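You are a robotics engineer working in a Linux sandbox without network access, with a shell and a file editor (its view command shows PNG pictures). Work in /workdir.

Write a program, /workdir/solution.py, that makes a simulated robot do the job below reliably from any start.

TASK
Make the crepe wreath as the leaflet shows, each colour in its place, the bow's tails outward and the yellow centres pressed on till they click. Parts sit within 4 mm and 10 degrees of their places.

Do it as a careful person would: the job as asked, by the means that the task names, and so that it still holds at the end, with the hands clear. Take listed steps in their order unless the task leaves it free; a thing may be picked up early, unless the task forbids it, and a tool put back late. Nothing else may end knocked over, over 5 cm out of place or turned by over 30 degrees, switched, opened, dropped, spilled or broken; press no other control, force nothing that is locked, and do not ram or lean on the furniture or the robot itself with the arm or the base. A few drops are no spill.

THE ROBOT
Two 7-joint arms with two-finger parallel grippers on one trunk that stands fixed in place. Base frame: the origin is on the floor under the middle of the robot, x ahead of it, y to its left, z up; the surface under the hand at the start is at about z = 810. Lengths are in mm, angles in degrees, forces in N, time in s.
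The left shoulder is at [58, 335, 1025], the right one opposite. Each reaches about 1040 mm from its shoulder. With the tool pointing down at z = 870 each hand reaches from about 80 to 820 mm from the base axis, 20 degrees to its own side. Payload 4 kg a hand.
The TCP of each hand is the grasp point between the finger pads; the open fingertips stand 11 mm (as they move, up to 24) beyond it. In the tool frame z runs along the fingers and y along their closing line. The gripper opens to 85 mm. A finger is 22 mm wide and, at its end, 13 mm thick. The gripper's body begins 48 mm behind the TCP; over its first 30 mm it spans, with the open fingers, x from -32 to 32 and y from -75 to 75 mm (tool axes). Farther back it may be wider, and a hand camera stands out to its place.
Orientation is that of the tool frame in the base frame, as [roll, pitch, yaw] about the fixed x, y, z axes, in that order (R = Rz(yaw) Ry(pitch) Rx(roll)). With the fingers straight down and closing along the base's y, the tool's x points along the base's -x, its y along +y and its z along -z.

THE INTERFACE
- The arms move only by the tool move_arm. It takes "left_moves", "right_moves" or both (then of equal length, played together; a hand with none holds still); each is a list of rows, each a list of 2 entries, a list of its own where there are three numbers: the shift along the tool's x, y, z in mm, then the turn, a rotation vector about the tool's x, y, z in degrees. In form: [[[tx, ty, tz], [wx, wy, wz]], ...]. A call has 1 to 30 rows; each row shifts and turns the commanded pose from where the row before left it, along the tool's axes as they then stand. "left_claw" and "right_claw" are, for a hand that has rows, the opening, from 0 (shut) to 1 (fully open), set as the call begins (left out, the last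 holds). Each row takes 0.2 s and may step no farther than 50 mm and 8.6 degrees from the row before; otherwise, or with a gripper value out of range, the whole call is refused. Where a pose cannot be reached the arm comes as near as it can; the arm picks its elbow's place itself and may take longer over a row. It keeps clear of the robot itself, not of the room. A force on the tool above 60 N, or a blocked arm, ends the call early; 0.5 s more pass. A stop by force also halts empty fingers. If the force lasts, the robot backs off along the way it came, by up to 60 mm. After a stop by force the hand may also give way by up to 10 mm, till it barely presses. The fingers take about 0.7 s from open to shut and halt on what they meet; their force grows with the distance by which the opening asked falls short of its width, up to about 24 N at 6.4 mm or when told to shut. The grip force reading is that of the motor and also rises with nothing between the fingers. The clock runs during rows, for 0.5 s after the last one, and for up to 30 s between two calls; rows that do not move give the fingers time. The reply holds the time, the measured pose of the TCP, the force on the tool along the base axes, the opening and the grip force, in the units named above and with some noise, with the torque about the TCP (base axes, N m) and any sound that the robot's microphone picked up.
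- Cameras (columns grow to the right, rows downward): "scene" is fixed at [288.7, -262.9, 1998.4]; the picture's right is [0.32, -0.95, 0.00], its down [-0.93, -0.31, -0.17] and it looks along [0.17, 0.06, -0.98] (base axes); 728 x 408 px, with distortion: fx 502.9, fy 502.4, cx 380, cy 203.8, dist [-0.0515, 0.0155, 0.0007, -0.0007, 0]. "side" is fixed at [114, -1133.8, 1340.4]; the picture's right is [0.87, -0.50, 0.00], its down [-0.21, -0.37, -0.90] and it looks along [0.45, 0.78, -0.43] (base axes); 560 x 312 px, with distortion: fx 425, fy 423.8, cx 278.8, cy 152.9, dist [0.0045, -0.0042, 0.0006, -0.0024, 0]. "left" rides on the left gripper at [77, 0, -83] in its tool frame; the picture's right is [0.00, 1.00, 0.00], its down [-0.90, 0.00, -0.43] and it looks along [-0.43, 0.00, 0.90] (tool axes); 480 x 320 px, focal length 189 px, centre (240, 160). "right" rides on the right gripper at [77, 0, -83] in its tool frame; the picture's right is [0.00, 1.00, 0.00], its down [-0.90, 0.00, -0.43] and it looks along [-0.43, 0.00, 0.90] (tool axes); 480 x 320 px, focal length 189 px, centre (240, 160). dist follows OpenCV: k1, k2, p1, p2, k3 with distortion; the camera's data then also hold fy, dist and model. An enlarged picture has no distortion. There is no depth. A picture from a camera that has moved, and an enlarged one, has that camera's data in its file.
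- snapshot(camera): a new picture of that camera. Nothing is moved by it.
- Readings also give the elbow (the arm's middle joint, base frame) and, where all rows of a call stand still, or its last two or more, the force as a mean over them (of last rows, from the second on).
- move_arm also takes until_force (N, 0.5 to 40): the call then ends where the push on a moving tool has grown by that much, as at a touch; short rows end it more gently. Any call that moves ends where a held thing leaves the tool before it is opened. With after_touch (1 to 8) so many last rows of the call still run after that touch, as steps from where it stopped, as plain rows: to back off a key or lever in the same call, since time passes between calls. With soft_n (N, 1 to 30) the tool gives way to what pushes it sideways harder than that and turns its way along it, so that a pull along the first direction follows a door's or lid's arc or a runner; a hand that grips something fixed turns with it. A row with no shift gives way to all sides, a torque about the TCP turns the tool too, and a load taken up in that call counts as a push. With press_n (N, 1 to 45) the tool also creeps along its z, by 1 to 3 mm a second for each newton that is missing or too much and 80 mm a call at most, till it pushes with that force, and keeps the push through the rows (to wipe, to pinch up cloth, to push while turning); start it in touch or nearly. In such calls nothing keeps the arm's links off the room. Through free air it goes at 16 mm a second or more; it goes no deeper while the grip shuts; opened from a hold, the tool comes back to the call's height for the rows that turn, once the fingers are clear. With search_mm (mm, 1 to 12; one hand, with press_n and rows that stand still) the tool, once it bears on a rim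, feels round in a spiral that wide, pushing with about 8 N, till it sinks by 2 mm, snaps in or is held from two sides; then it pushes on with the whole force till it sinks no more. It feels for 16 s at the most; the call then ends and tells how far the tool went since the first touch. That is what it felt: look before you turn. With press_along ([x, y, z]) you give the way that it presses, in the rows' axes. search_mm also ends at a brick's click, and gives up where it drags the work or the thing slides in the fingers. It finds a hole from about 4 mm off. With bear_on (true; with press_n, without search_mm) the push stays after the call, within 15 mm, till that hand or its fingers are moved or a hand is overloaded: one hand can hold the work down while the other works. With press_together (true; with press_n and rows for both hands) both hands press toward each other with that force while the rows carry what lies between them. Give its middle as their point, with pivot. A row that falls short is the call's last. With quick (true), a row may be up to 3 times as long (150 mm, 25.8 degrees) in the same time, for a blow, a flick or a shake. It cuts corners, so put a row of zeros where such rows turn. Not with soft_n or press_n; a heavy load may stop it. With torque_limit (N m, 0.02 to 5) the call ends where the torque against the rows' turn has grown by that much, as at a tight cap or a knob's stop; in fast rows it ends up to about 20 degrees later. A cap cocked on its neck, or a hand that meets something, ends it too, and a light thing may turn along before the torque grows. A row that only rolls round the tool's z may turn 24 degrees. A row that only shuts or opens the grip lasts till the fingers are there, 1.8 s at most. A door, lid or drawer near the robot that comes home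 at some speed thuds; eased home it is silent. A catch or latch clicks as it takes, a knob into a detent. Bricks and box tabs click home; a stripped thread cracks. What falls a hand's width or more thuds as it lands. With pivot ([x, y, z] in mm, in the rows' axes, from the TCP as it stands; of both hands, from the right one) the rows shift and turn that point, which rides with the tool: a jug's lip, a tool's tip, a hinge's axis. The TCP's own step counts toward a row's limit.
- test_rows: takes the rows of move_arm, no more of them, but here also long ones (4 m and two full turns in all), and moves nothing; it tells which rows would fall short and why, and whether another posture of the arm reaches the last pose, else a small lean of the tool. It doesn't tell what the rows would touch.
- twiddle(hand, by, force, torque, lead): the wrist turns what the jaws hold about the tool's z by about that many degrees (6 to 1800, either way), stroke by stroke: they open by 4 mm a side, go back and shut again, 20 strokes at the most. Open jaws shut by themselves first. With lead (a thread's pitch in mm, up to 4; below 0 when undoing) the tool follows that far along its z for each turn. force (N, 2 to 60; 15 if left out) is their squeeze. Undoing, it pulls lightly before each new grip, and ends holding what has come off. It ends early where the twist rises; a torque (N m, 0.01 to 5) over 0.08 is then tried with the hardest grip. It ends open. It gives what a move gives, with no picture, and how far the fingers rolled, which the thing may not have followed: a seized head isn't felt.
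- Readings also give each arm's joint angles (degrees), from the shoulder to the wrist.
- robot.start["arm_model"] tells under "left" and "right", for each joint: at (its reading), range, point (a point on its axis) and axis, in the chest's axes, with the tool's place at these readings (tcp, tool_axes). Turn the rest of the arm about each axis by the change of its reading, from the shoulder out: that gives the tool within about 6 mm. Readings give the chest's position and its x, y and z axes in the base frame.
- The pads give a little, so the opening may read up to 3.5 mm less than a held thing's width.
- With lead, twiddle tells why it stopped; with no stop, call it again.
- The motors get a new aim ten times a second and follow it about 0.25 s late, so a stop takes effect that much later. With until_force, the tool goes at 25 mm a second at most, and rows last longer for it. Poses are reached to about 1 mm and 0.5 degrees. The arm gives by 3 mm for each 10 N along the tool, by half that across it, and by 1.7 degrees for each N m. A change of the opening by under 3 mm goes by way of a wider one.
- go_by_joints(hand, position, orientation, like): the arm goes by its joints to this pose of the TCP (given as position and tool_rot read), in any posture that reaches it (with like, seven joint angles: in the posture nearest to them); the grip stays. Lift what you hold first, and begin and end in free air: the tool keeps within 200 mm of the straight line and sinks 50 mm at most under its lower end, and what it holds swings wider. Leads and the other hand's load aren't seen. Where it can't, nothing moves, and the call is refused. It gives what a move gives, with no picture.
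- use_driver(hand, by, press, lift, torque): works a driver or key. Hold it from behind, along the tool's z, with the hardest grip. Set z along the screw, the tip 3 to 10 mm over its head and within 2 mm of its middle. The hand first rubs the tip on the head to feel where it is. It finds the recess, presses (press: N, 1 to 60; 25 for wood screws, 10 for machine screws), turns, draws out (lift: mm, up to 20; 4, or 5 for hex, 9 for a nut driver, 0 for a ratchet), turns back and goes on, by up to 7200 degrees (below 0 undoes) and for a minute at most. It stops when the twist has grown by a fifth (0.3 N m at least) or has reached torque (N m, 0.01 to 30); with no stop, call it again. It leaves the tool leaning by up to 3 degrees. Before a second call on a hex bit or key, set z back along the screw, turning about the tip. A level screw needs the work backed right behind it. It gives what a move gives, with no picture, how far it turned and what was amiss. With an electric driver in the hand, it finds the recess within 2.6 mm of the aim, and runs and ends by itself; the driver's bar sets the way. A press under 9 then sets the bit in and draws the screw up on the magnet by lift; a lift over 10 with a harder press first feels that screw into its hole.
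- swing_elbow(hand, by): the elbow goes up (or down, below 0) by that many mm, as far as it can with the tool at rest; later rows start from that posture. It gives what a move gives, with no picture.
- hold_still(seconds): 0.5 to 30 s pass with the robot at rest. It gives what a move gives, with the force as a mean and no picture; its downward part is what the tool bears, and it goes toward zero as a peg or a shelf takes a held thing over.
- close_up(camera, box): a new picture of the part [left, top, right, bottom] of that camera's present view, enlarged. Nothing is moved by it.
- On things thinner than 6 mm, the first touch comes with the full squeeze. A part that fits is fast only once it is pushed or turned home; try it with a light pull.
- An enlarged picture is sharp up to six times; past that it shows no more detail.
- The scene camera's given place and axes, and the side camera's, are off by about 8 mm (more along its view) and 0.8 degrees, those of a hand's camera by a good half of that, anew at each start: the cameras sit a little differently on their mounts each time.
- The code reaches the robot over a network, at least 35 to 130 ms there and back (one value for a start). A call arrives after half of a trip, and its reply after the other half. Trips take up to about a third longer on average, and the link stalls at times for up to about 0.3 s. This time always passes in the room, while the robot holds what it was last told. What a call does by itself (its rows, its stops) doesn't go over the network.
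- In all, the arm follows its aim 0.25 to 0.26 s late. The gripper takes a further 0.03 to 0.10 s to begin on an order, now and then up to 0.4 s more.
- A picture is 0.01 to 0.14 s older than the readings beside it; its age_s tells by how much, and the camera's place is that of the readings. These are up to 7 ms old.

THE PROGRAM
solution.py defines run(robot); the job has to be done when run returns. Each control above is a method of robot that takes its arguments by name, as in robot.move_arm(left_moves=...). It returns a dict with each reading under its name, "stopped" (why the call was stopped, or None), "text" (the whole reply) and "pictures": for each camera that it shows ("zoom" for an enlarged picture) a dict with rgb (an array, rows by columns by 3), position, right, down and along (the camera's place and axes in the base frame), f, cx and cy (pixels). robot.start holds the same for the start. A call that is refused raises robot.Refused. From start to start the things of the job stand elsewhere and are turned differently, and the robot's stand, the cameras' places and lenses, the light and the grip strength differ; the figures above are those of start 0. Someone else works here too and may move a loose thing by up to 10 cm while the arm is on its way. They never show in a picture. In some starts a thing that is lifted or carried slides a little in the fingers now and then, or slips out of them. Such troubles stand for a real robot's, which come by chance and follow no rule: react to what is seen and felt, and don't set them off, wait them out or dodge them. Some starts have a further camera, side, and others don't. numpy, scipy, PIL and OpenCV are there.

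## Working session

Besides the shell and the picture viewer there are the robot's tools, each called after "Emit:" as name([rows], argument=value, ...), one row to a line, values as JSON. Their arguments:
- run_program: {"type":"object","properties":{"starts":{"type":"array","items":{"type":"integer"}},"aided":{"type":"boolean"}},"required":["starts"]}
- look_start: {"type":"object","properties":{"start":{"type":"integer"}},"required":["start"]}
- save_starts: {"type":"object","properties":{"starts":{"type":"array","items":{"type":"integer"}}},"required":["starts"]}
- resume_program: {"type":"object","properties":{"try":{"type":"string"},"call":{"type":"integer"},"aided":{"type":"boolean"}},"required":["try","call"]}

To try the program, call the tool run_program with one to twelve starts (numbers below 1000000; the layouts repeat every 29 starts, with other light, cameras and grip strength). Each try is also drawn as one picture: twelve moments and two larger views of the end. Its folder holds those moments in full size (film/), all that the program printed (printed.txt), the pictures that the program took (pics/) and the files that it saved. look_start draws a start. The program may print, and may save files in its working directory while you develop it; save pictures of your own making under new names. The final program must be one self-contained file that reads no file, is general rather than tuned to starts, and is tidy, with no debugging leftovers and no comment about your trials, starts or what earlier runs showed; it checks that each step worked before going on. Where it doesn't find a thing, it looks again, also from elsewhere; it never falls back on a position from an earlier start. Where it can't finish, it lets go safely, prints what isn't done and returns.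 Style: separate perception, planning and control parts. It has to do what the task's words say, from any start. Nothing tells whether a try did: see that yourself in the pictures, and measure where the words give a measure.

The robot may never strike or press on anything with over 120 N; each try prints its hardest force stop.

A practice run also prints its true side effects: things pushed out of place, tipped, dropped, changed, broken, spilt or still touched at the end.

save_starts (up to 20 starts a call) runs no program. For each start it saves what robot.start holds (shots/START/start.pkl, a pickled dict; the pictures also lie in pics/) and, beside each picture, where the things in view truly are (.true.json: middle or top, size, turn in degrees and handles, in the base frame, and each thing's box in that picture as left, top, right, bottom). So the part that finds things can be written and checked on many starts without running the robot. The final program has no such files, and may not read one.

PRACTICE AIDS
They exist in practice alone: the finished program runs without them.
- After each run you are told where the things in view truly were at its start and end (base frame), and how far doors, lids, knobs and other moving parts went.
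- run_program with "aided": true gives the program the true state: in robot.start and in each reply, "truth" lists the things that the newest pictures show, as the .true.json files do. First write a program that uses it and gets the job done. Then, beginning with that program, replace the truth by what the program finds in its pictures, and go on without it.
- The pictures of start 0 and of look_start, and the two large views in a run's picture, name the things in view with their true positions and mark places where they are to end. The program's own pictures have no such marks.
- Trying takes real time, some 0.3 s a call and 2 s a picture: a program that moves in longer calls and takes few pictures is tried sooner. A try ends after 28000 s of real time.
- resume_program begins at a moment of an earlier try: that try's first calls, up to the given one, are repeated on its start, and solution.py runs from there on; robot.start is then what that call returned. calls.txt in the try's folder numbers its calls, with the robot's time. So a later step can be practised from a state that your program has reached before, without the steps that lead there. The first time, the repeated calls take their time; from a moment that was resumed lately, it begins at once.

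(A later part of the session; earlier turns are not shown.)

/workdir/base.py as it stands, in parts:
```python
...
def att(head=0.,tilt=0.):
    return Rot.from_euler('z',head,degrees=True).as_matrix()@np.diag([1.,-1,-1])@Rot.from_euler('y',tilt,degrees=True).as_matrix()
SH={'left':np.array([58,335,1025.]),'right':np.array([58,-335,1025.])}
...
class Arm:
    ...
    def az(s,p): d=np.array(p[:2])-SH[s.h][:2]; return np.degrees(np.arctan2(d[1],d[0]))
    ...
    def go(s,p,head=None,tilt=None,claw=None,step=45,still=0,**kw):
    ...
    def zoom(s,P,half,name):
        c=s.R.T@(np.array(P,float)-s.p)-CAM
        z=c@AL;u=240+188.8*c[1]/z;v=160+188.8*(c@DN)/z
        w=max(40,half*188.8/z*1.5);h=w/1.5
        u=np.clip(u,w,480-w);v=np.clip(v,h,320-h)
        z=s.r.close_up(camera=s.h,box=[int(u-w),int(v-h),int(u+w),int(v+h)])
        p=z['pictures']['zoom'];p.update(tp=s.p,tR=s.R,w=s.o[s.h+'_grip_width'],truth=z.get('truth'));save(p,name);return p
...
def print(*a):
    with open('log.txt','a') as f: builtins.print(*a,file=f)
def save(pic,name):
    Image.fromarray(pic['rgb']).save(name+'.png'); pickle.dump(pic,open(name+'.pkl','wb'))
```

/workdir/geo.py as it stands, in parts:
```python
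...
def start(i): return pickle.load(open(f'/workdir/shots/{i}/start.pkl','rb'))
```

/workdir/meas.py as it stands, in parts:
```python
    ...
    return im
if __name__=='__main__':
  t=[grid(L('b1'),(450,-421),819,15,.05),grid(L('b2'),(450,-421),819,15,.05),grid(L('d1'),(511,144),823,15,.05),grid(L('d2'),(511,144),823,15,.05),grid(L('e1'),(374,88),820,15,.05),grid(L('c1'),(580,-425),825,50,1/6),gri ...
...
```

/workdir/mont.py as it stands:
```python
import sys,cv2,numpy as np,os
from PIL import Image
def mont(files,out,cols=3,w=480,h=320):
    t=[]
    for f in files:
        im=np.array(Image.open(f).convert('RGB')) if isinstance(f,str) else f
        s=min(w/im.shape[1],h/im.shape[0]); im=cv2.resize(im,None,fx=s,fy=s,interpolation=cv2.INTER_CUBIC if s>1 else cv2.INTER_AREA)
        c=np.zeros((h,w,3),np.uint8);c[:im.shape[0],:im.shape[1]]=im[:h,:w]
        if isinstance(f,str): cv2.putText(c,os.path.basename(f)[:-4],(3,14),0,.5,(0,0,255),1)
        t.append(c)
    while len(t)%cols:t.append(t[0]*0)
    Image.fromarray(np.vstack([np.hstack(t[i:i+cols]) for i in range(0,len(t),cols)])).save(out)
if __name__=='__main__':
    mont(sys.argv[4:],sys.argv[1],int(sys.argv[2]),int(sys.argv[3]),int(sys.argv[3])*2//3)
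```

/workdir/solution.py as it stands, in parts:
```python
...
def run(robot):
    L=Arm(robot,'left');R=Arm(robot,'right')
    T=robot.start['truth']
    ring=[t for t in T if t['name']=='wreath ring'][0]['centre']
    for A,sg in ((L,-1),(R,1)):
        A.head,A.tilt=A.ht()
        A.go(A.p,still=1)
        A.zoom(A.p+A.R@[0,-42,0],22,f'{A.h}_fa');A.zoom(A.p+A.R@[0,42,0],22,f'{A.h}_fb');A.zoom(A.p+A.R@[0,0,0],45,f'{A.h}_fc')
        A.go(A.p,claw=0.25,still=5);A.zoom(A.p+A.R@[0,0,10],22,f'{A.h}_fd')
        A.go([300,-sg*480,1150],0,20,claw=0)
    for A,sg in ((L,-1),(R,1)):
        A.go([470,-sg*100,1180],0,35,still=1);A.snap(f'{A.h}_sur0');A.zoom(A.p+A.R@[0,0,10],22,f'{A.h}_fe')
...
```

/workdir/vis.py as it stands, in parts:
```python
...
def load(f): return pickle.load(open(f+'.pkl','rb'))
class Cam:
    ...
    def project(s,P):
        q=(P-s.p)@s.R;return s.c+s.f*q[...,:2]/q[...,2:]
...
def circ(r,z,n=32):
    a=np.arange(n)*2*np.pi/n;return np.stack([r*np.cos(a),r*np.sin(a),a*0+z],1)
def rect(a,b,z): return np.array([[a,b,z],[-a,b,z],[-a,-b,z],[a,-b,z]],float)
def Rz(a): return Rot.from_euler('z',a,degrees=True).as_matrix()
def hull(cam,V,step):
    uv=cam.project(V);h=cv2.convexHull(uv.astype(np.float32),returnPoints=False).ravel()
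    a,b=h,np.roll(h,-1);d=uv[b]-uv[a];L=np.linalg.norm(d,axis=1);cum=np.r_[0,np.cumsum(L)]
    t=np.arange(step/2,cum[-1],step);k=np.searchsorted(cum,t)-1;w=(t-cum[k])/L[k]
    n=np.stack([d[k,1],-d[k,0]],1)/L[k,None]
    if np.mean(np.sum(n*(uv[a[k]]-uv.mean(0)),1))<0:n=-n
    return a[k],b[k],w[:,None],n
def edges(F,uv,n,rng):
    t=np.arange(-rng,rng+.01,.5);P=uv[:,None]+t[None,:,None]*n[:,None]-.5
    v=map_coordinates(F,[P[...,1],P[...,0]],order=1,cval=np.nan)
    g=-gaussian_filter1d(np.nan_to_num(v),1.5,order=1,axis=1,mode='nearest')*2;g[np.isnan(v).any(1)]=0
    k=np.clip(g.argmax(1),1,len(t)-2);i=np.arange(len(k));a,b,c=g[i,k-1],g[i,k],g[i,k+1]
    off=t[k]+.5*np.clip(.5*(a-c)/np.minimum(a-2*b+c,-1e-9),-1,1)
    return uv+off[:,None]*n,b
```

View /workdir/pics/m.png

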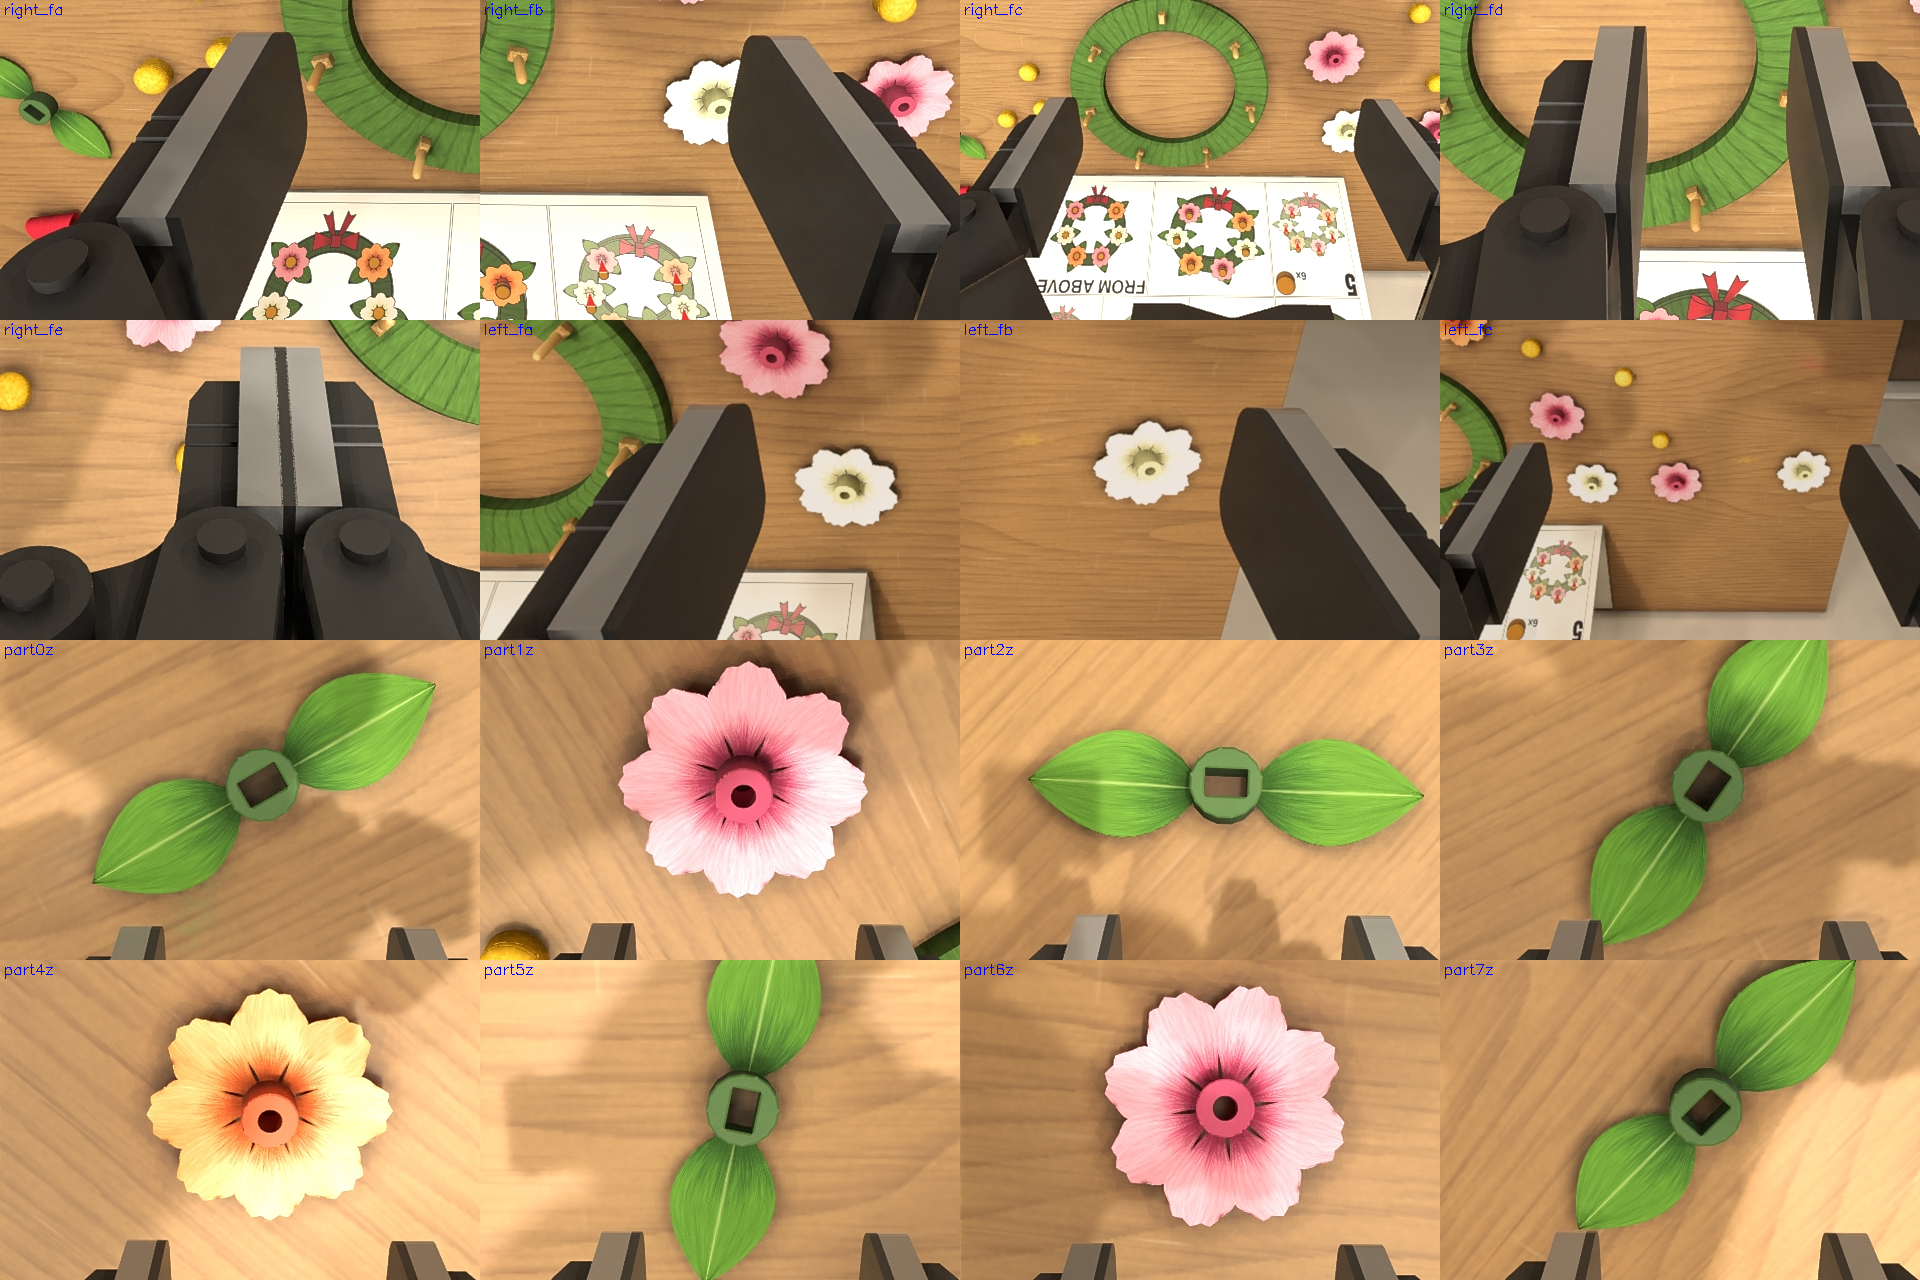

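```bash
cd /workdir; cat >> vis.py <<'E'
N0=np.stack([[0,1,0],[-0.9024,0,-0.4307],[-0.4307,0,0.9024]],1);N0/=np.linalg.norm(N0,axis=0)
class TCam(Cam):
    def __init__(s,pic,c=np.zeros(6),df=0,tool=False):
        tp,tR=(np.zeros(3),np.eye(3)) if tool else (pic['tp'],pic['tR'])
        s.p=tp+tR@(np.array([77,0,-83.])+c[:3]);s.R=tR@N0@Rot.from_rotvec(c[3:6],degrees=True).as_matrix()
        s.f=pic['f']*(1+df);s.c=np.array([pic['cx'],pic['cy']]);s.rgb=pic['rgb']
def green(rgb):
    f=rgb.astype(np.float32);return (f[...,1]-f[...,0])/(f[...,1]+f[...,0]+20)
E
cat > ba.py <<'E'
from vis import *
import sys,glob
from PIL import Image
def solids(g):
    Ro,zo,Rp,rp,zt,a,b,zb,zk,Ri=g
    S=[(np.vstack([circ(Ro,0,128),circ(Ro,zo,128)]),1,4,'ring')]
    for k in range(7):
        T=Rz(k*360/7);o=np.array([Rp,0,0])
        if k:
            S.append(((np.vstack([circ(rp,22,24),circ(rp,zt-2.5,24),circ(rp-1.4,zt,24)])+o)@T.T,-1,1.5,'pin'))
            S.append(((np.vstack([rect(a,b,14),rect(a,b,zb)])+o)@T.T,-1,1.5,'foot'))
        else: S.append(((np.vstack([rect(a,b,14),rect(a,b,zk-1.3),rect(a-1.3,b-1.3,zk)])+o)@T.T,-1,1.5,'key'))
    return S
g0=np.array([120,12.5,100,3,44,5.6,3.6,20,26,80.])
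def run(st,freeg=True,freef=False,d='006'):
    pics=[load(f'runs/{d}_start{st}/ring{i}') for i in range(10)]
    F=[green(p['rgb']) for p in pics]
    t=[t for t in pics[0]['truth'] if t['name']=='wreath ring'][0]
    x=np.r_[np.zeros(6),t['centre'][:2],810,t['yaw']-90,g0,0,0]
    place=lambda x,V:V@Rz(x[9]).T+x[6:9]
    for it,rng in enumerate([14,8,4,3,2,2,1.5]):
        obs=[]
        for i,p in enumerate(pics):
            cam=TCam(p,x[:6],x[20])
            for j,(V,sg,step,nm) in enumerate(solids(x[10:20])):
                if it<2 and j: continue
                a,b,w,n=hull(cam,place(x,V),step);uv=cam.project(place(x,V[a]*(1-w)+V[b]*w))
                e,s=edges(F[i]*sg,uv,n,rng)
                I=p['rgb'].astype(float).max(2)
                q=np.clip((e+2*n*sg).astype(int),0,[479,319]);q2=np.clip((e-2*n*sg).astype(int),0,[479,319])
                ok=(s>0.06)&(I[q[:,1],q[:,0]]>70)&(F[i][q[:,1],q[:,0]]<-.04)&(F[i][q2[:,1],q2[:,0]]>.05)
                obs.append((i,j,a[ok],b[ok],w[ok],n[ok],e[ok]))
        free=list(range(10)) if it>=2 else [0,1,2,3,4,6,7]
        if it>=3: free+=[21]
        if it>=3 and freeg: free=[k for k in free if k!=21]+list(range(10,19))
        if it>=3 and freef: free+=[20]
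        def res(y):
            z=x.copy();z[free]=y;S=[place(z,s[0]) for s in solids(z[10:20])];cams=[TCam(p,z[:6],z[20]) for p in pics]
            return np.concatenate([np.sum((cams[i].project(S[j][a]*(1-w)+S[j][b]*w)-e)*n,1)+z[21]*(1 if j==0 else -1) for i,j,a,b,w,n,e in obs]+[(y-x[free])*.05])
        r=least_squares(res,x[free],loss='cauchy',f_scale=max(.3,rng/5),max_nfev=8,x_scale='jac');x[free]=r.x
    print(st,'cam',x[:6],'ring',x[6:10]-np.r_[t['centre'][:2],810,t['yaw']-90],'g',x[10:19],'df',x[20:],'mad',np.median(abs(r.fun)).round(3),len(r.fun))
    return x
if __name__=='__main__':
    X={}
    for st in (0,5,13,17,12,10): X[st]=run(st,True,False)
    pickle.dump(X,open('ba.pkl','wb'))
E
time python3 ba.py
```

```text
0 cam [-2.712 -5.21   2.117  0.171 -0.385 -0.508] ring [-0.182 -0.278  0.296  0.126] g [119.628  10.226  99.756   3.369  43.726   5.517   3.781  20.644  26.774] df [0. 0.] mad 0.121 3380
5 cam [ 2.412 -4.016 -9.243  0.239 -0.53   0.162] ring [-0.062 -0.199  1.139  0.055] g [118.865   9.073  99.382   3.575  42.475   5.808   4.028  19.344  25.323] df [0. 0.] mad 0.111 2813
13 cam [-4.335 -4.488 -0.311  0.093 -0.476 -0.146] ring [-0.489  0.533  0.357 -0.192] g [118.859   9.76   99.111   3.488  43.178   5.486   3.881  20.512  25.979] df [0. 0.] mad 0.121 3023
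17 cam [ 1.042  0.298  0.573 -0.189 -0.283 -0.136] ring [ 0.049 -0.22   0.716 -0.215] g [118.968   9.544  99.233   3.562  43.343   5.702   3.985  20.415  26.466] df [0. 0.] mad 0.114 3152
12 cam [ 1.808 -0.254  2.733  0.155  0.02  -0.018] ring [-0.35   0.409  0.641 -0.438] g [118.805   9.627  99.245   3.659  43.124   5.76    4.154  20.171  25.847] df [0. 0.] mad 0.126 2905
10 cam [ 2.672 -5.189  3.003 -0.102  0.237 -0.148] ring [-0.236  0.014  0.846 -0.224] g [118.964   9.575  99.11    3.549  43.012   5.652   3.916  20.656  26.087] df [0. 0.] mad 0.14 3277
real	1m25.294s
user	1m38.816s
sys	0m0.355s
```

```bash
cd /workdir; time python3 -c "
from ba import *
for st in (0,5,13,17,12,10): run(st,True,True)
"
```

```text
0 cam [-2.515 -5.254  1.696  0.168 -0.383 -0.501] ring [-0.186 -0.279  0.429  0.119] g [120.318  10.494 100.44    3.383  43.724   5.539   3.818  20.601  26.749] df [-0.006  0.   ] mad 0.121 3384
5 cam [ 2.665 -4.053 -9.75   0.233 -0.532  0.167] ring [-0.065 -0.201  1.286  0.047] g [119.757   9.4   100.226   3.603  42.511   5.824   4.068  19.339  25.384] df [-0.007  0.   ] mad 0.11 2818
13 cam [-4.278 -4.499 -0.434  0.091 -0.476 -0.146] ring [-0.49   0.534  0.364 -0.192] g [119.037   9.851  99.281   3.492  43.204   5.479   3.888  20.542  26.022] df [-0.001  0.   ] mad 0.121 3020
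17 cam [ 1.19   0.295  0.296 -0.193 -0.283 -0.136] ring [ 0.049 -0.222  0.811 -0.213] g [119.436   9.715  99.689   3.574  43.335   5.716   4.008  20.396  26.473] df [-0.004  0.   ] mad 0.115 3161
12 cam [ 1.434 -0.255  3.209  0.182  0.021 -0.021] ring [-0.344  0.405  0.377 -0.43 ] g [118.013   9.461  98.407   3.628  43.396   5.665   4.068  21.441  26.22 ] df [0.006 0.   ] mad 0.127 2897
10 cam [ 2.871 -5.204  2.662 -0.108  0.236 -0.144] ring [-0.239  0.011  0.982 -0.227] g [119.573   9.78   99.694   3.566  43.024   5.669   3.954  20.609  26.25 ] df [-0.005  0.   ] mad 0.14 3286
real	1m11.878s
user	1m26.860s
sys	0m0.168s
```

```bash
cd /workdir; cat > t2.py <<'E'
from vis import *
from mont import mont
X=pickle.load(open('ba.pkl','rb'))
def rectx(cam,x,y0,y1,z0,z1,res):
    Z,Y=np.meshgrid(np.arange(z1,z0,-res)-res/2,np.arange(y0,y1,res)+res/2,indexing='ij')
    uv=cam.project(np.stack([Z*0+x,Y,Z],-1)).astype(np.float32)-.5
    im=cv2.remap(cam.rgb,uv[...,0],uv[...,1],cv2.INTER_CUBIC)
    im=(255*(im/255.)**.6).astype(np.uint8)
    for z in range(-50,50,10):
        if z0<z<z1: im[int((z1-z)/res),::3]=(0,0,255) if z==0 else (255,0,0)
    for y in range(-70,70,10):
        if y0<y<y1: im[::3,int((y-y0)/res)]=(0,0,255) if y==0 else (255,0,0)
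    return im
t=[]
for st in (0,5,17):
    for n,y0 in (('fb',10),('fd',-30),('fe',-30)):
        p=load(f'runs/006_start{st}/right_{n}');print(st,n,p['w'])
        t.append(rectx(TCam(p,X[st][:6],tool=True),11,y0,y0+60,-32,28,.1))
mont(t,'pics/m.png',3,600,600)
E
python3 t2.py
```

```text
0 fb 84.9
0 fd 21.7
0 fe 0.3
5 fb 84.9
5 fd 21.7
5 fe 0.0
17 fb 85.2
17 fd 21.6
17 fe 0.0
```

View /workdir/pics/m.png

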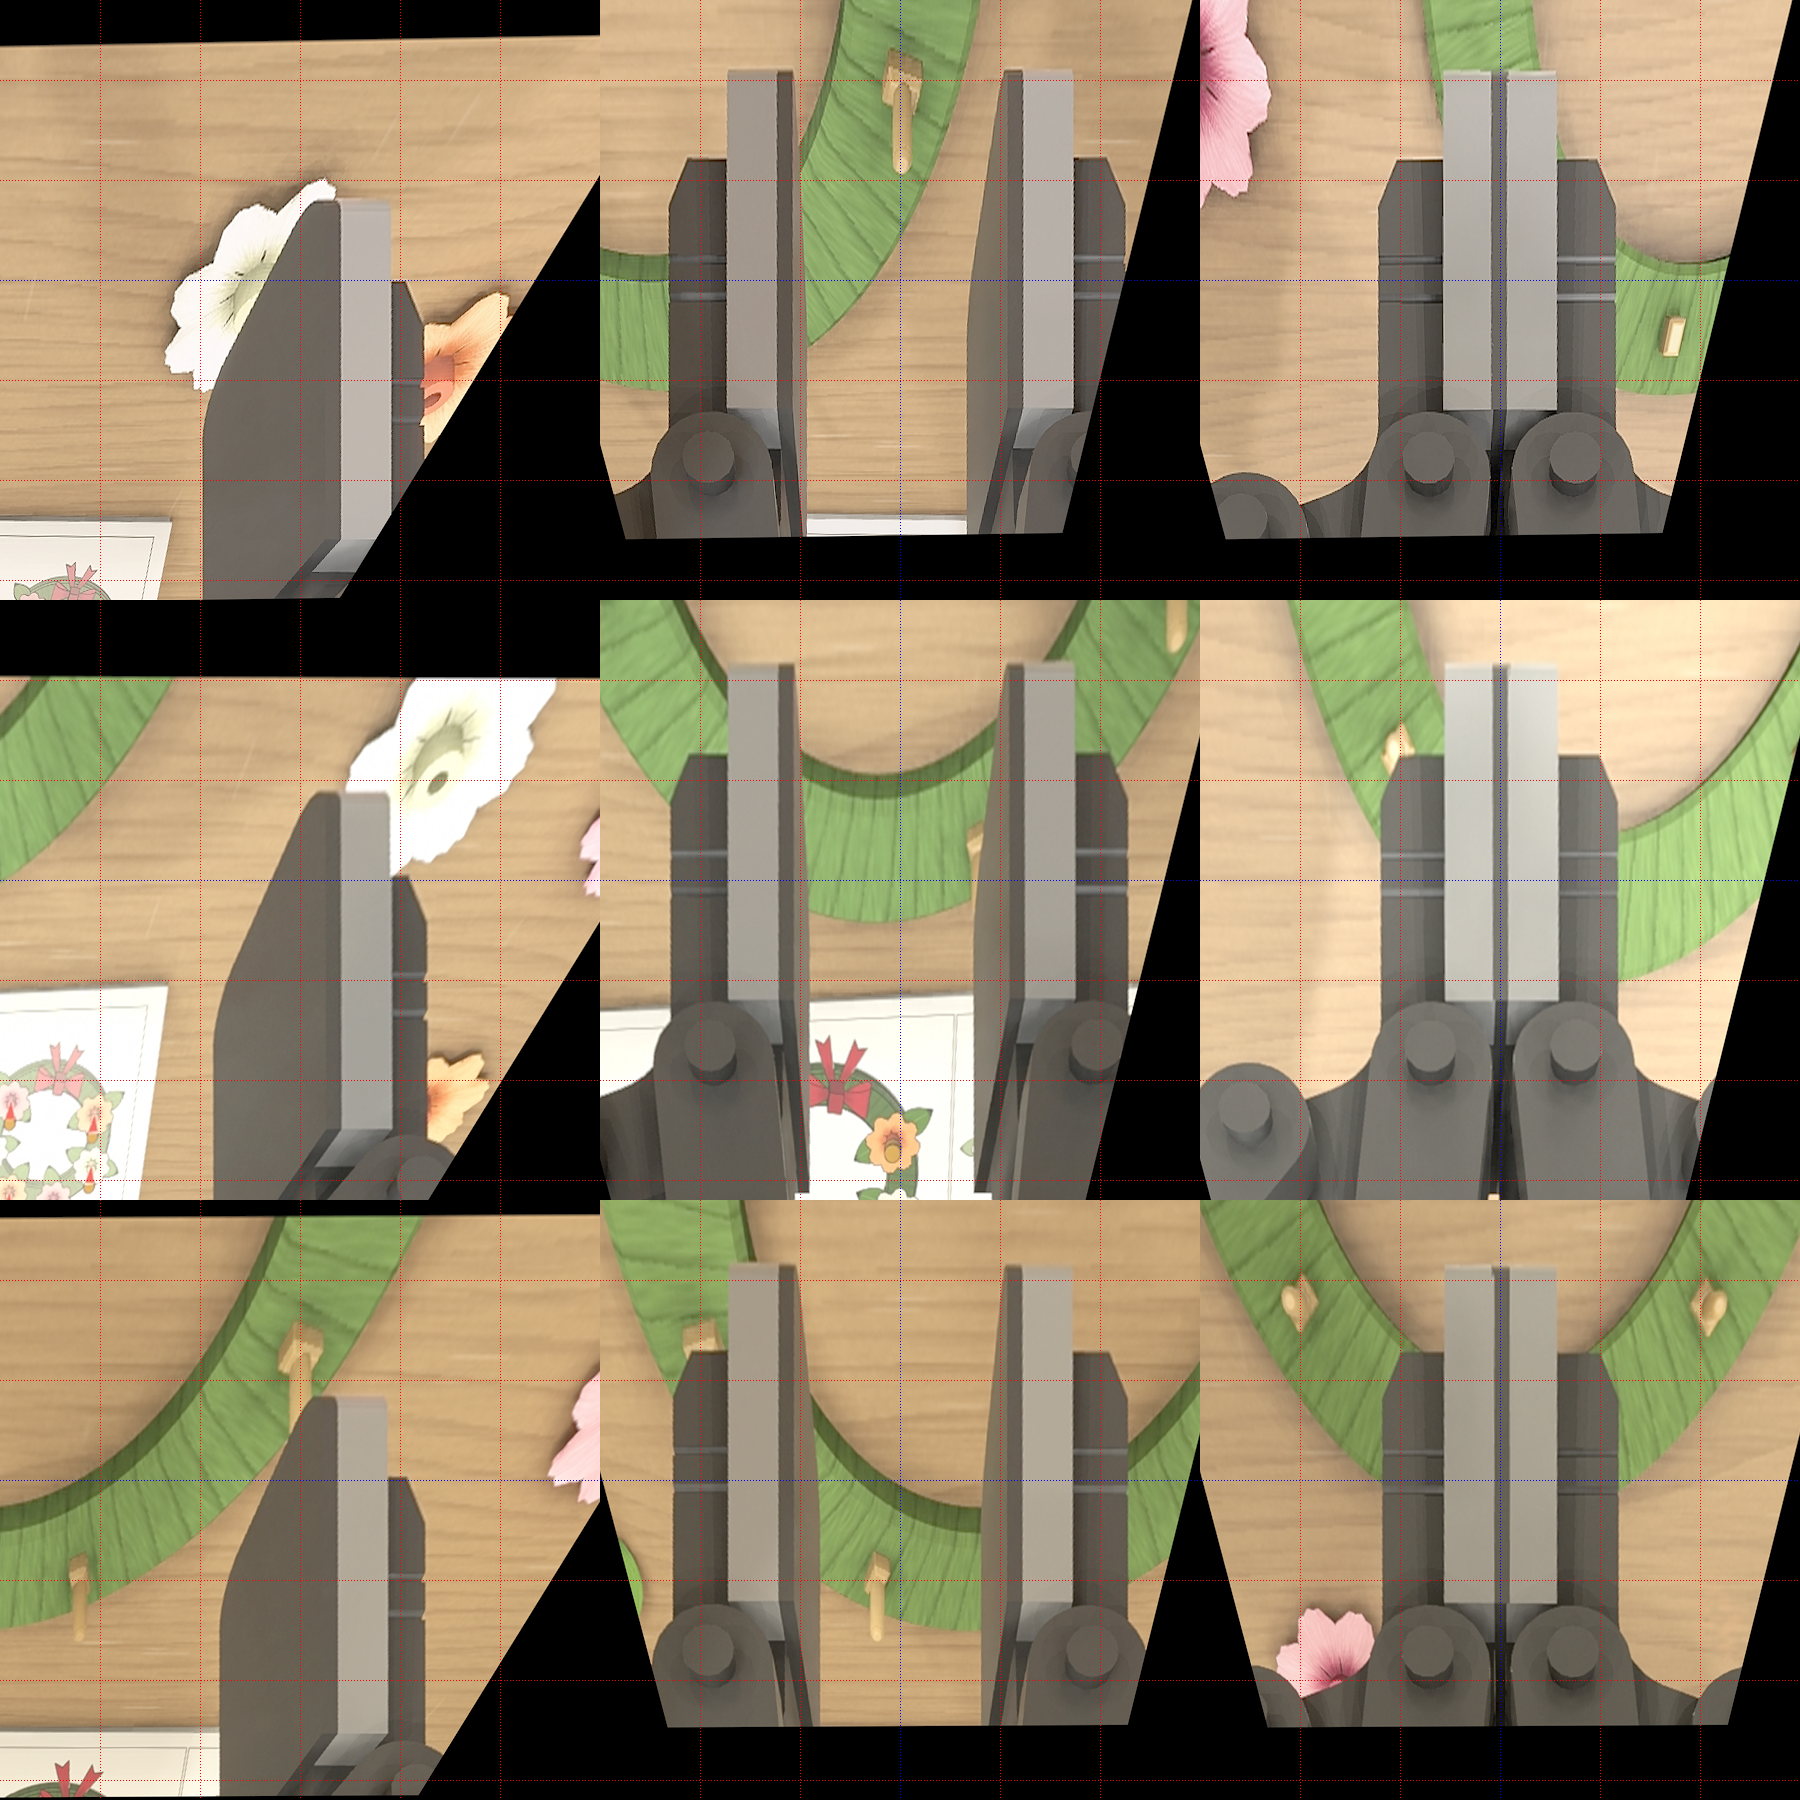

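```bash
cd /workdir; python3 -c "
from vis import *
from mont import mont
t=[]
for f in ['runs/005_start0/right_cal1','runs/005_start5/left_cal3']:
    im=load(f)['rgb'][160:];t.append((255*(im/255.)**.6).astype(np.uint8))
mont(t,'pics/m.png',1,1680,560)
"
```

```text
(no output)
```

View /workdir/pics/m.png

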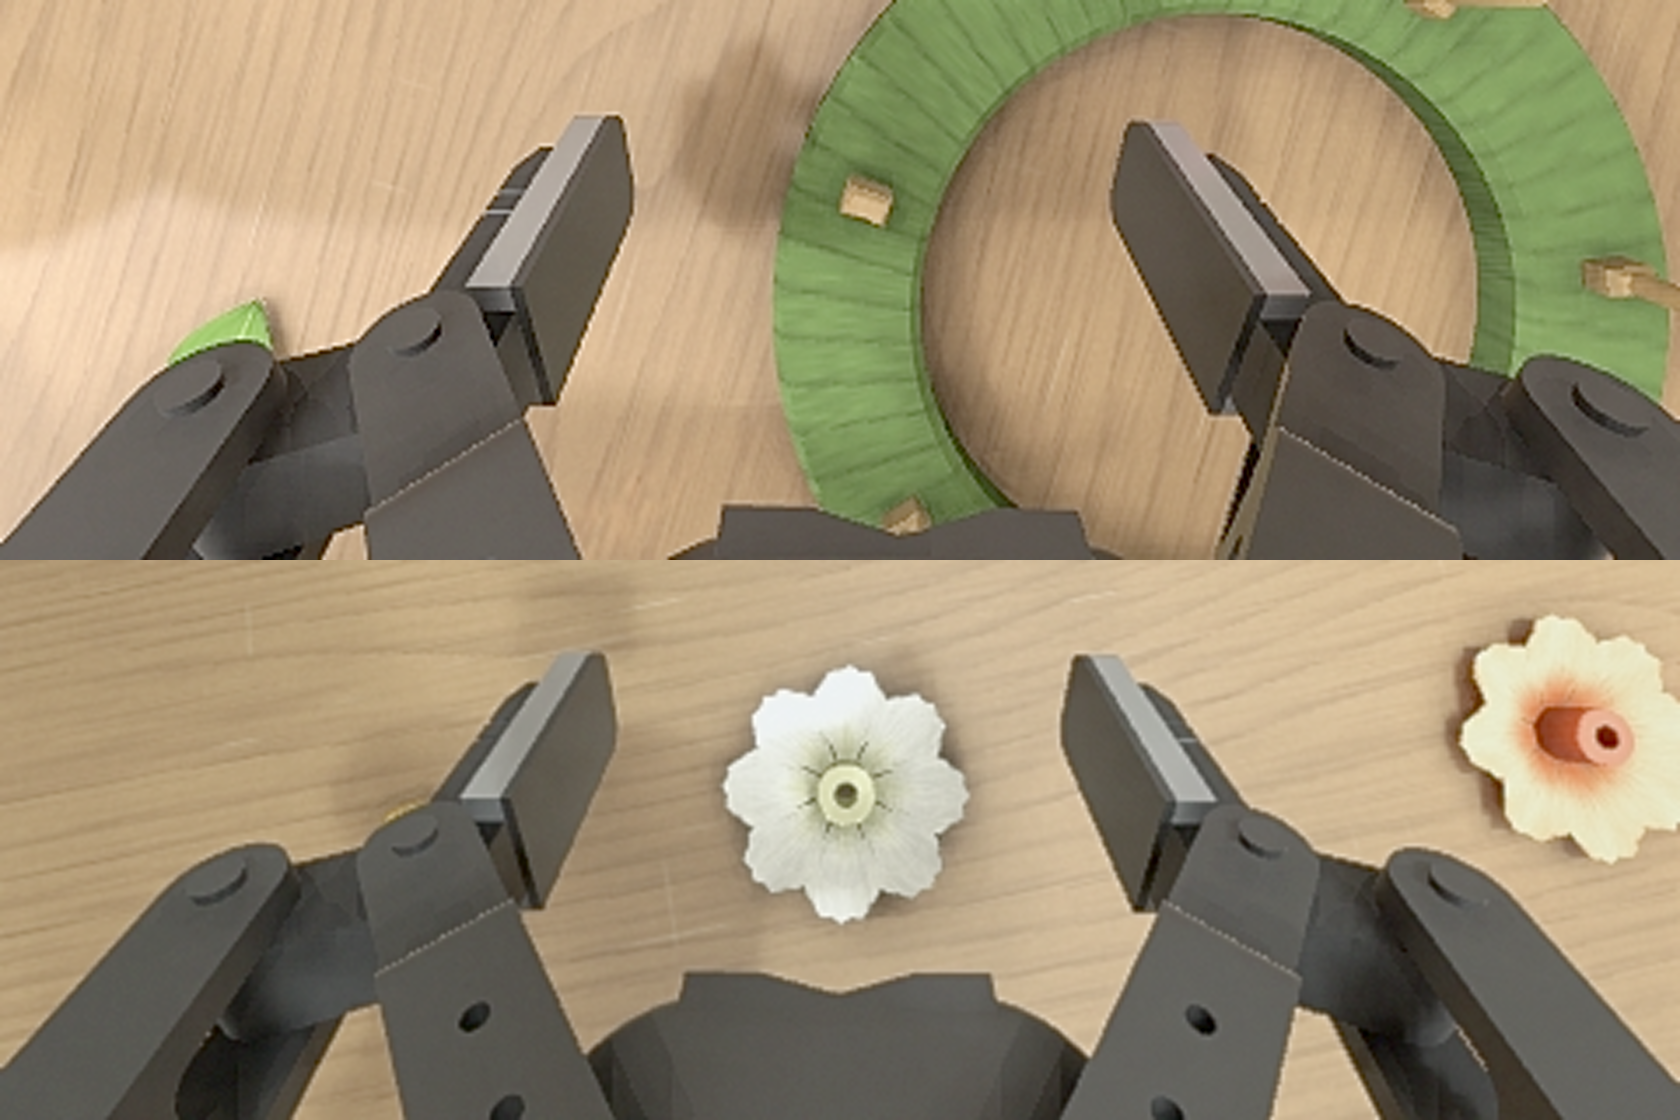

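```bash
cd /workdir; cat base.py > solution.py; cat >> solution.py <<'E'
def look(A,P,head,tilt,off,half,name):
    Rm=att(head,tilt);p=np.array(P,float)-Rm@np.array(off,float)
    A.go(p,head,tilt,still=2);A.zoom(P,half,name)
def run(robot):
    L=Arm(robot,'left');R=Arm(robot,'right')
    T=robot.start['truth']
    ring=[t for t in T if t['name']=='wreath ring'][0]
    def near(A,key):
        return np.array(min((t for t in T if key in t['name']),key=lambda t:abs(np.linalg.norm(np.array(t['centre'][:2])-SH[A.h][:2])-520))['centre'],float)
    for A,sg in ((L,-1),(R,1)):
        A.go([380,-sg*400,1100],sg*120,0,still=2)
        for n,box in (('fa',[80,165,230,265]),('fb',[250,165,400,265]),('fc',[110,150,370,320]),('fp',[165,220,315,320])):
            p=robot.close_up(camera=A.h,box=box)['pictures']['zoom'];p.update(tp=A.p,tR=A.R,w=A.o[A.h+'_grip_width']);save(p,f'{A.h}_{n}')
    V=[(120,0,(0,0,90)),(120,15,(60,50,110)),(70,0,(70,-50,90)),(70,30,(0,0,100)),(20,0,(0,0,80)),(20,0,(0,0,200)),(0,30,(0,0,100)),(0,20,(80,0,90)),(-40,10,(40,80,90)),(-40,30,(40,-70,110)),(-100,0,(0,0,90)),(-100,25,(60,0,120)),(-60,0,(20,0,85)),(0,10,(-20,0,100))]
    for A,sg in ((L,-1),(R,1)):
        P=near(A,'bloom');a=A.az(P)
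        for i,(h,t,off) in enumerate(V): look(A,P,a+sg*h,t,off,38,f'{A.h}_bloom{i}')
        if A is L:
            P=near(A,'centre');a=A.az(P)
            for i,(h,t,off) in enumerate([(0,0,(70,0,70)),(0,0,(-40,0,70)),(60,0,(20,100,70)),(-60,20,(0,0,80))]): look(A,P,a+h,t,off,15,f'centre{i}')
            L.go([300,450,1100],0,0)
    W=[(0,0,(70,0,75)),(0,0,(-40,0,75)),(90,0,(-40,0,75)),(45,20,(20,0,85)),(-45,0,(40,90,75)),(-90,0,(-30,0,75))]
    for key,half in (('leaf',50),('bow',48)):
        P=near(R,key);a=R.az(P)
        for i,(h,t,off) in enumerate(W): look(R,P,a+h,t,off,half,f'{key}{i}')
    for k in (0,1):
        y=np.radians(ring['yaw']-90+k*360/7);P=np.array([ring['centre'][0]+100*np.cos(y),ring['centre'][1]+100*np.sin(y),835]);a=R.az(P)
        for i,(h,t,off) in enumerate(W): look(R,P,a+h,t,np.array(off)-[0,0,20],22,f'peg{k}_{i}')
E
```

```text
(no output)
```

Emit:
run_program(starts=[0,17,9], aided=true)

```text
start 0: the program ran to its end; ended at 164 s after 123 calls; force stops 0; side effects: none; picture: runs/007_start0/film.png
truly, at the start (base frame, mm): wreath ring middle [544.0, -205.0, 832.0], turned -92.0 degrees; leaf pair middle [280.0, -340.0, 814.0], turned 81.0 degrees; pink crepe bloom middle [511.0, 8.0, 816.0], turned -102.0 degrees; leaf pair middle [450.0, -421.0, 814.0], turned -138.0 degrees; white crepe bloom middle [511.0, 144.0, 816.0], turned -83.0 degrees; leaf pair middle [719.0, -736.0, 814.0], turned -5.0 degrees; orange crepe bloom middle [666.0, 148.0, 816.0], turned -82.0 degrees; leaf pair middle [657.0, -570.0, 814.0], turned -53.0 degrees; pink crepe bloom middle [582.0, 239.0, 816.0], turned 3.0 degrees; leaf pair middle [811.0, -496.0, 814.0], turned 117.0 degrees; white crepe bloom middle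 [634.0, 45.0, 816.0], turned -4.0 degrees; leaf pair middle [537.0, -556.0, 814.0], turned -111.0 degrees; orange crepe bloom middle [357.0, -77.0, 816.0], turned 90.0 degrees; crepe bow middle [580.0, -425.0, 820.0], turned -173.0 degrees; small flower centre middle [311.0, 188.0, 817.0], turned -7.0 degrees; small flower centre middle [374.0, 88.0, 817.0], turned -105.0 degrees
truly, at the end (base frame, mm): wreath ring middle [599.0, -164.0, 832.0], turned -91.0 degrees; leaf pair middle [280.0, -340.0, 814.0], turned 81.0 degrees; pink crepe bloom middle [511.0, 8.0, 816.0], turned -102.0 degrees; leaf pair middle [450.0, -421.0, 814.0], turned -138.0 degrees; white crepe bloom middle [511.0, 144.0, 816.0], turned -83.0 degrees; leaf pair middle [719.0, -736.0, 814.0], turned -5.0 degrees; orange crepe bloom middle [666.0, 148.0, 816.0], turned -82.0 degrees; leaf pair middle [657.0, -570.0, 814.0], turned -53.0 degrees; pink crepe bloom middle [582.0, 239.0, 816.0], turned 3.0 degrees; leaf pair middle [811.0, -496.0, 814.0], turned 117.0 degrees; white crepe bloom middle [634.0, 45.0, 816.0], turned -4.0 degrees; leaf pair middle [537.0, -556.0, 814.0], turned -111.0 degrees; orange crepe bloom middle [357.0, -77.0, 816.0], turned 90.0 degrees; crepe bow middle [580.0, -425.0, 820.0], turned -173.0 degrees; small flower centre middle [311.0, 188.0, 817.0], turned -7.0 degrees; small flower centre middle [374.0, 88.0, 817.0], turned -105.0 degrees

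start 17: the program ran to its end; ended at 158 s after 123 calls; force stops 0; side effects: none; picture: runs/007_start17/film.png
truly, at the start (base frame, mm): wreath ring middle [558.0, -100.0, 832.0], turned -90.0 degrees; leaf pair middle [821.0, -446.0, 814.0], turned 36.0 degrees; pink crepe bloom middle [596.0, 142.0, 816.0], turned -88.0 degrees; leaf pair middle [517.0, -345.0, 814.0], turned 105.0 degrees; white crepe bloom middle [516.0, 256.0, 816.0], turned -107.0 degrees; leaf pair middle [631.0, -268.0, 814.0], turned -176.0 degrees; orange crepe bloom middle [398.0, 419.0, 816.0], turned 93.0 degrees; leaf pair middle [580.0, -612.0, 814.0], turned -107.0 degrees; pink crepe bloom middle [378.0, -14.0, 816.0], turned 19.0 degrees; leaf pair middle [412.0, -340.0, 814.0], turned -68.0 degrees; white crepe bloom middle [437.0, 143.0, 816.0], turned 77.0 degrees; leaf pair middle [750.0, -612.0, 814.0], turned -64.0 degrees; orange crepe bloom middle [784.0, 306.0, 816.0], turned 61.0 degrees; crepe bow middle [650.0, -355.0, 820.0], turned 174.0 degrees; small flower centre middle [701.0, 91.0, 817.0], turned 120.0 degrees; small flower centre middle [410.0, 295.0, 817.0], turned 159.0 degrees
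truly, at the end (base frame, mm): wreath ring middle [558.0, -100.0, 832.0], turned -90.0 degrees; leaf pair middle [821.0, -446.0, 814.0], turned 36.0 degrees; pink crepe bloom middle [596.0, 142.0, 816.0], turned -88.0 degrees; leaf pair middle [517.0, -345.0, 814.0], turned 105.0 degrees; white crepe bloom middle [516.0, 256.0, 816.0], turned -107.0 degrees; leaf pair middle [631.0, -268.0, 814.0], turned -176.0 degrees; orange crepe bloom middle [398.0, 419.0, 816.0], turned 93.0 degrees; leaf pair middle [580.0, -612.0, 814.0], turned -107.0 degrees; pink crepe bloom middle [378.0, -14.0, 816.0], turned 19.0 degrees; leaf pair middle [412.0, -340.0, 814.0], turned -68.0 degrees; white crepe bloom middle [437.0, 143.0, 816.0], turned 77.0 degrees; leaf pair middle [750.0, -612.0, 814.0], turned -64.0 degrees; orange crepe bloom middle [784.0, 306.0, 816.0], turned 61.0 degrees; crepe bow middle [650.0, -355.0, 820.0], turned 174.0 degrees; small flower centre middle [701.0, 91.0, 817.0], turned 120.0 degrees; small flower centre middle [410.0, 295.0, 817.0], turned 159.0 degrees

start 9: the program ran to its end; ended at 160 s after 123 calls; force stops 0; side effects: none; picture: runs/007_start9/film.png
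truly, at the start (base frame, mm): wreath ring middle [558.0, -150.0, 832.0], turned -90.0 degrees; leaf pair middle [595.0, -301.0, 814.0], turned 179.0 degrees; pink crepe bloom middle [477.0, 72.0, 816.0], turned 58.0 degrees; leaf pair middle [504.0, -503.0, 814.0], turned -105.0 degrees; white crepe bloom middle [362.0, -85.0, 816.0], turned -122.0 degrees; leaf pair middle [585.0, -433.0, 814.0], turned -103.0 degrees; orange crepe bloom middle [684.0, 275.0, 816.0], turned 35.0 degrees; leaf pair middle [361.0, -527.0, 814.0], turned 164.0 degrees; pink crepe bloom middle [547.0, 231.0, 816.0], turned -18.0 degrees; leaf pair middle [551.0, -615.0, 814.0], turned 23.0 degrees; white crepe bloom middle [602.0, 88.0, 816.0], turned 177.0 degrees; leaf pair middle [378.0, -411.0, 814.0], turned -83.0 degrees; orange crepe bloom middle [287.0, 162.0, 816.0], turned -65.0 degrees; crepe bow middle [720.0, -476.0, 820.0], turned -102.0 degrees; small flower centre middle [431.0, 221.0, 817.0], turned -66.0 degrees; small flower centre middle [278.0, 66.0, 817.0], turned -113.0 degrees
truly, at the end (base frame, mm): wreath ring middle [558.0, -150.0, 832.0], turned -90.0 degrees; leaf pair middle [595.0, -301.0, 814.0], turned 179.0 degrees; pink crepe bloom middle [477.0, 72.0, 816.0], turned 58.0 degrees; leaf pair middle [504.0, -503.0, 814.0], turned -105.0 degrees; white crepe bloom middle [362.0, -85.0, 816.0], turned -122.0 degrees; leaf pair middle [585.0, -433.0, 814.0], turned -103.0 degrees; orange crepe bloom middle [684.0, 275.0, 816.0], turned 35.0 degrees; leaf pair middle [361.0, -527.0, 814.0], turned 164.0 degrees; pink crepe bloom middle [547.0, 231.0, 816.0], turned -18.0 degrees; leaf pair middle [551.0, -615.0, 814.0], turned 23.0 degrees; white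 crepe bloom middle [602.0, 88.0, 816.0], turned 177.0 degrees; leaf pair middle [378.0, -411.0, 814.0], turned -83.0 degrees; orange crepe bloom middle [287.0, 162.0, 816.0], turned -65.0 degrees; crepe bow middle [720.0, -476.0, 820.0], turned -102.0 degrees; small flower centre middle [431.0, 221.0, 817.0], turned -66.0 degrees; small flower centre middle [278.0, 66.0, 817.0], turned -113.0 degrees
```

```bash
cd /workdir; D=runs/007_start17; python3 mont.py pics/m.png 5 380 $D/right_f{a,b,c,p}.png $D/right_bloom{1,8}.png $D/centre{1,2}.png $D/leaf{1,2,4}.png $D/bow{1,2,4,5}.png $D/peg0_{1,2}.png $D/peg1_{1,2,4}.png
```

```text
(no output)
```

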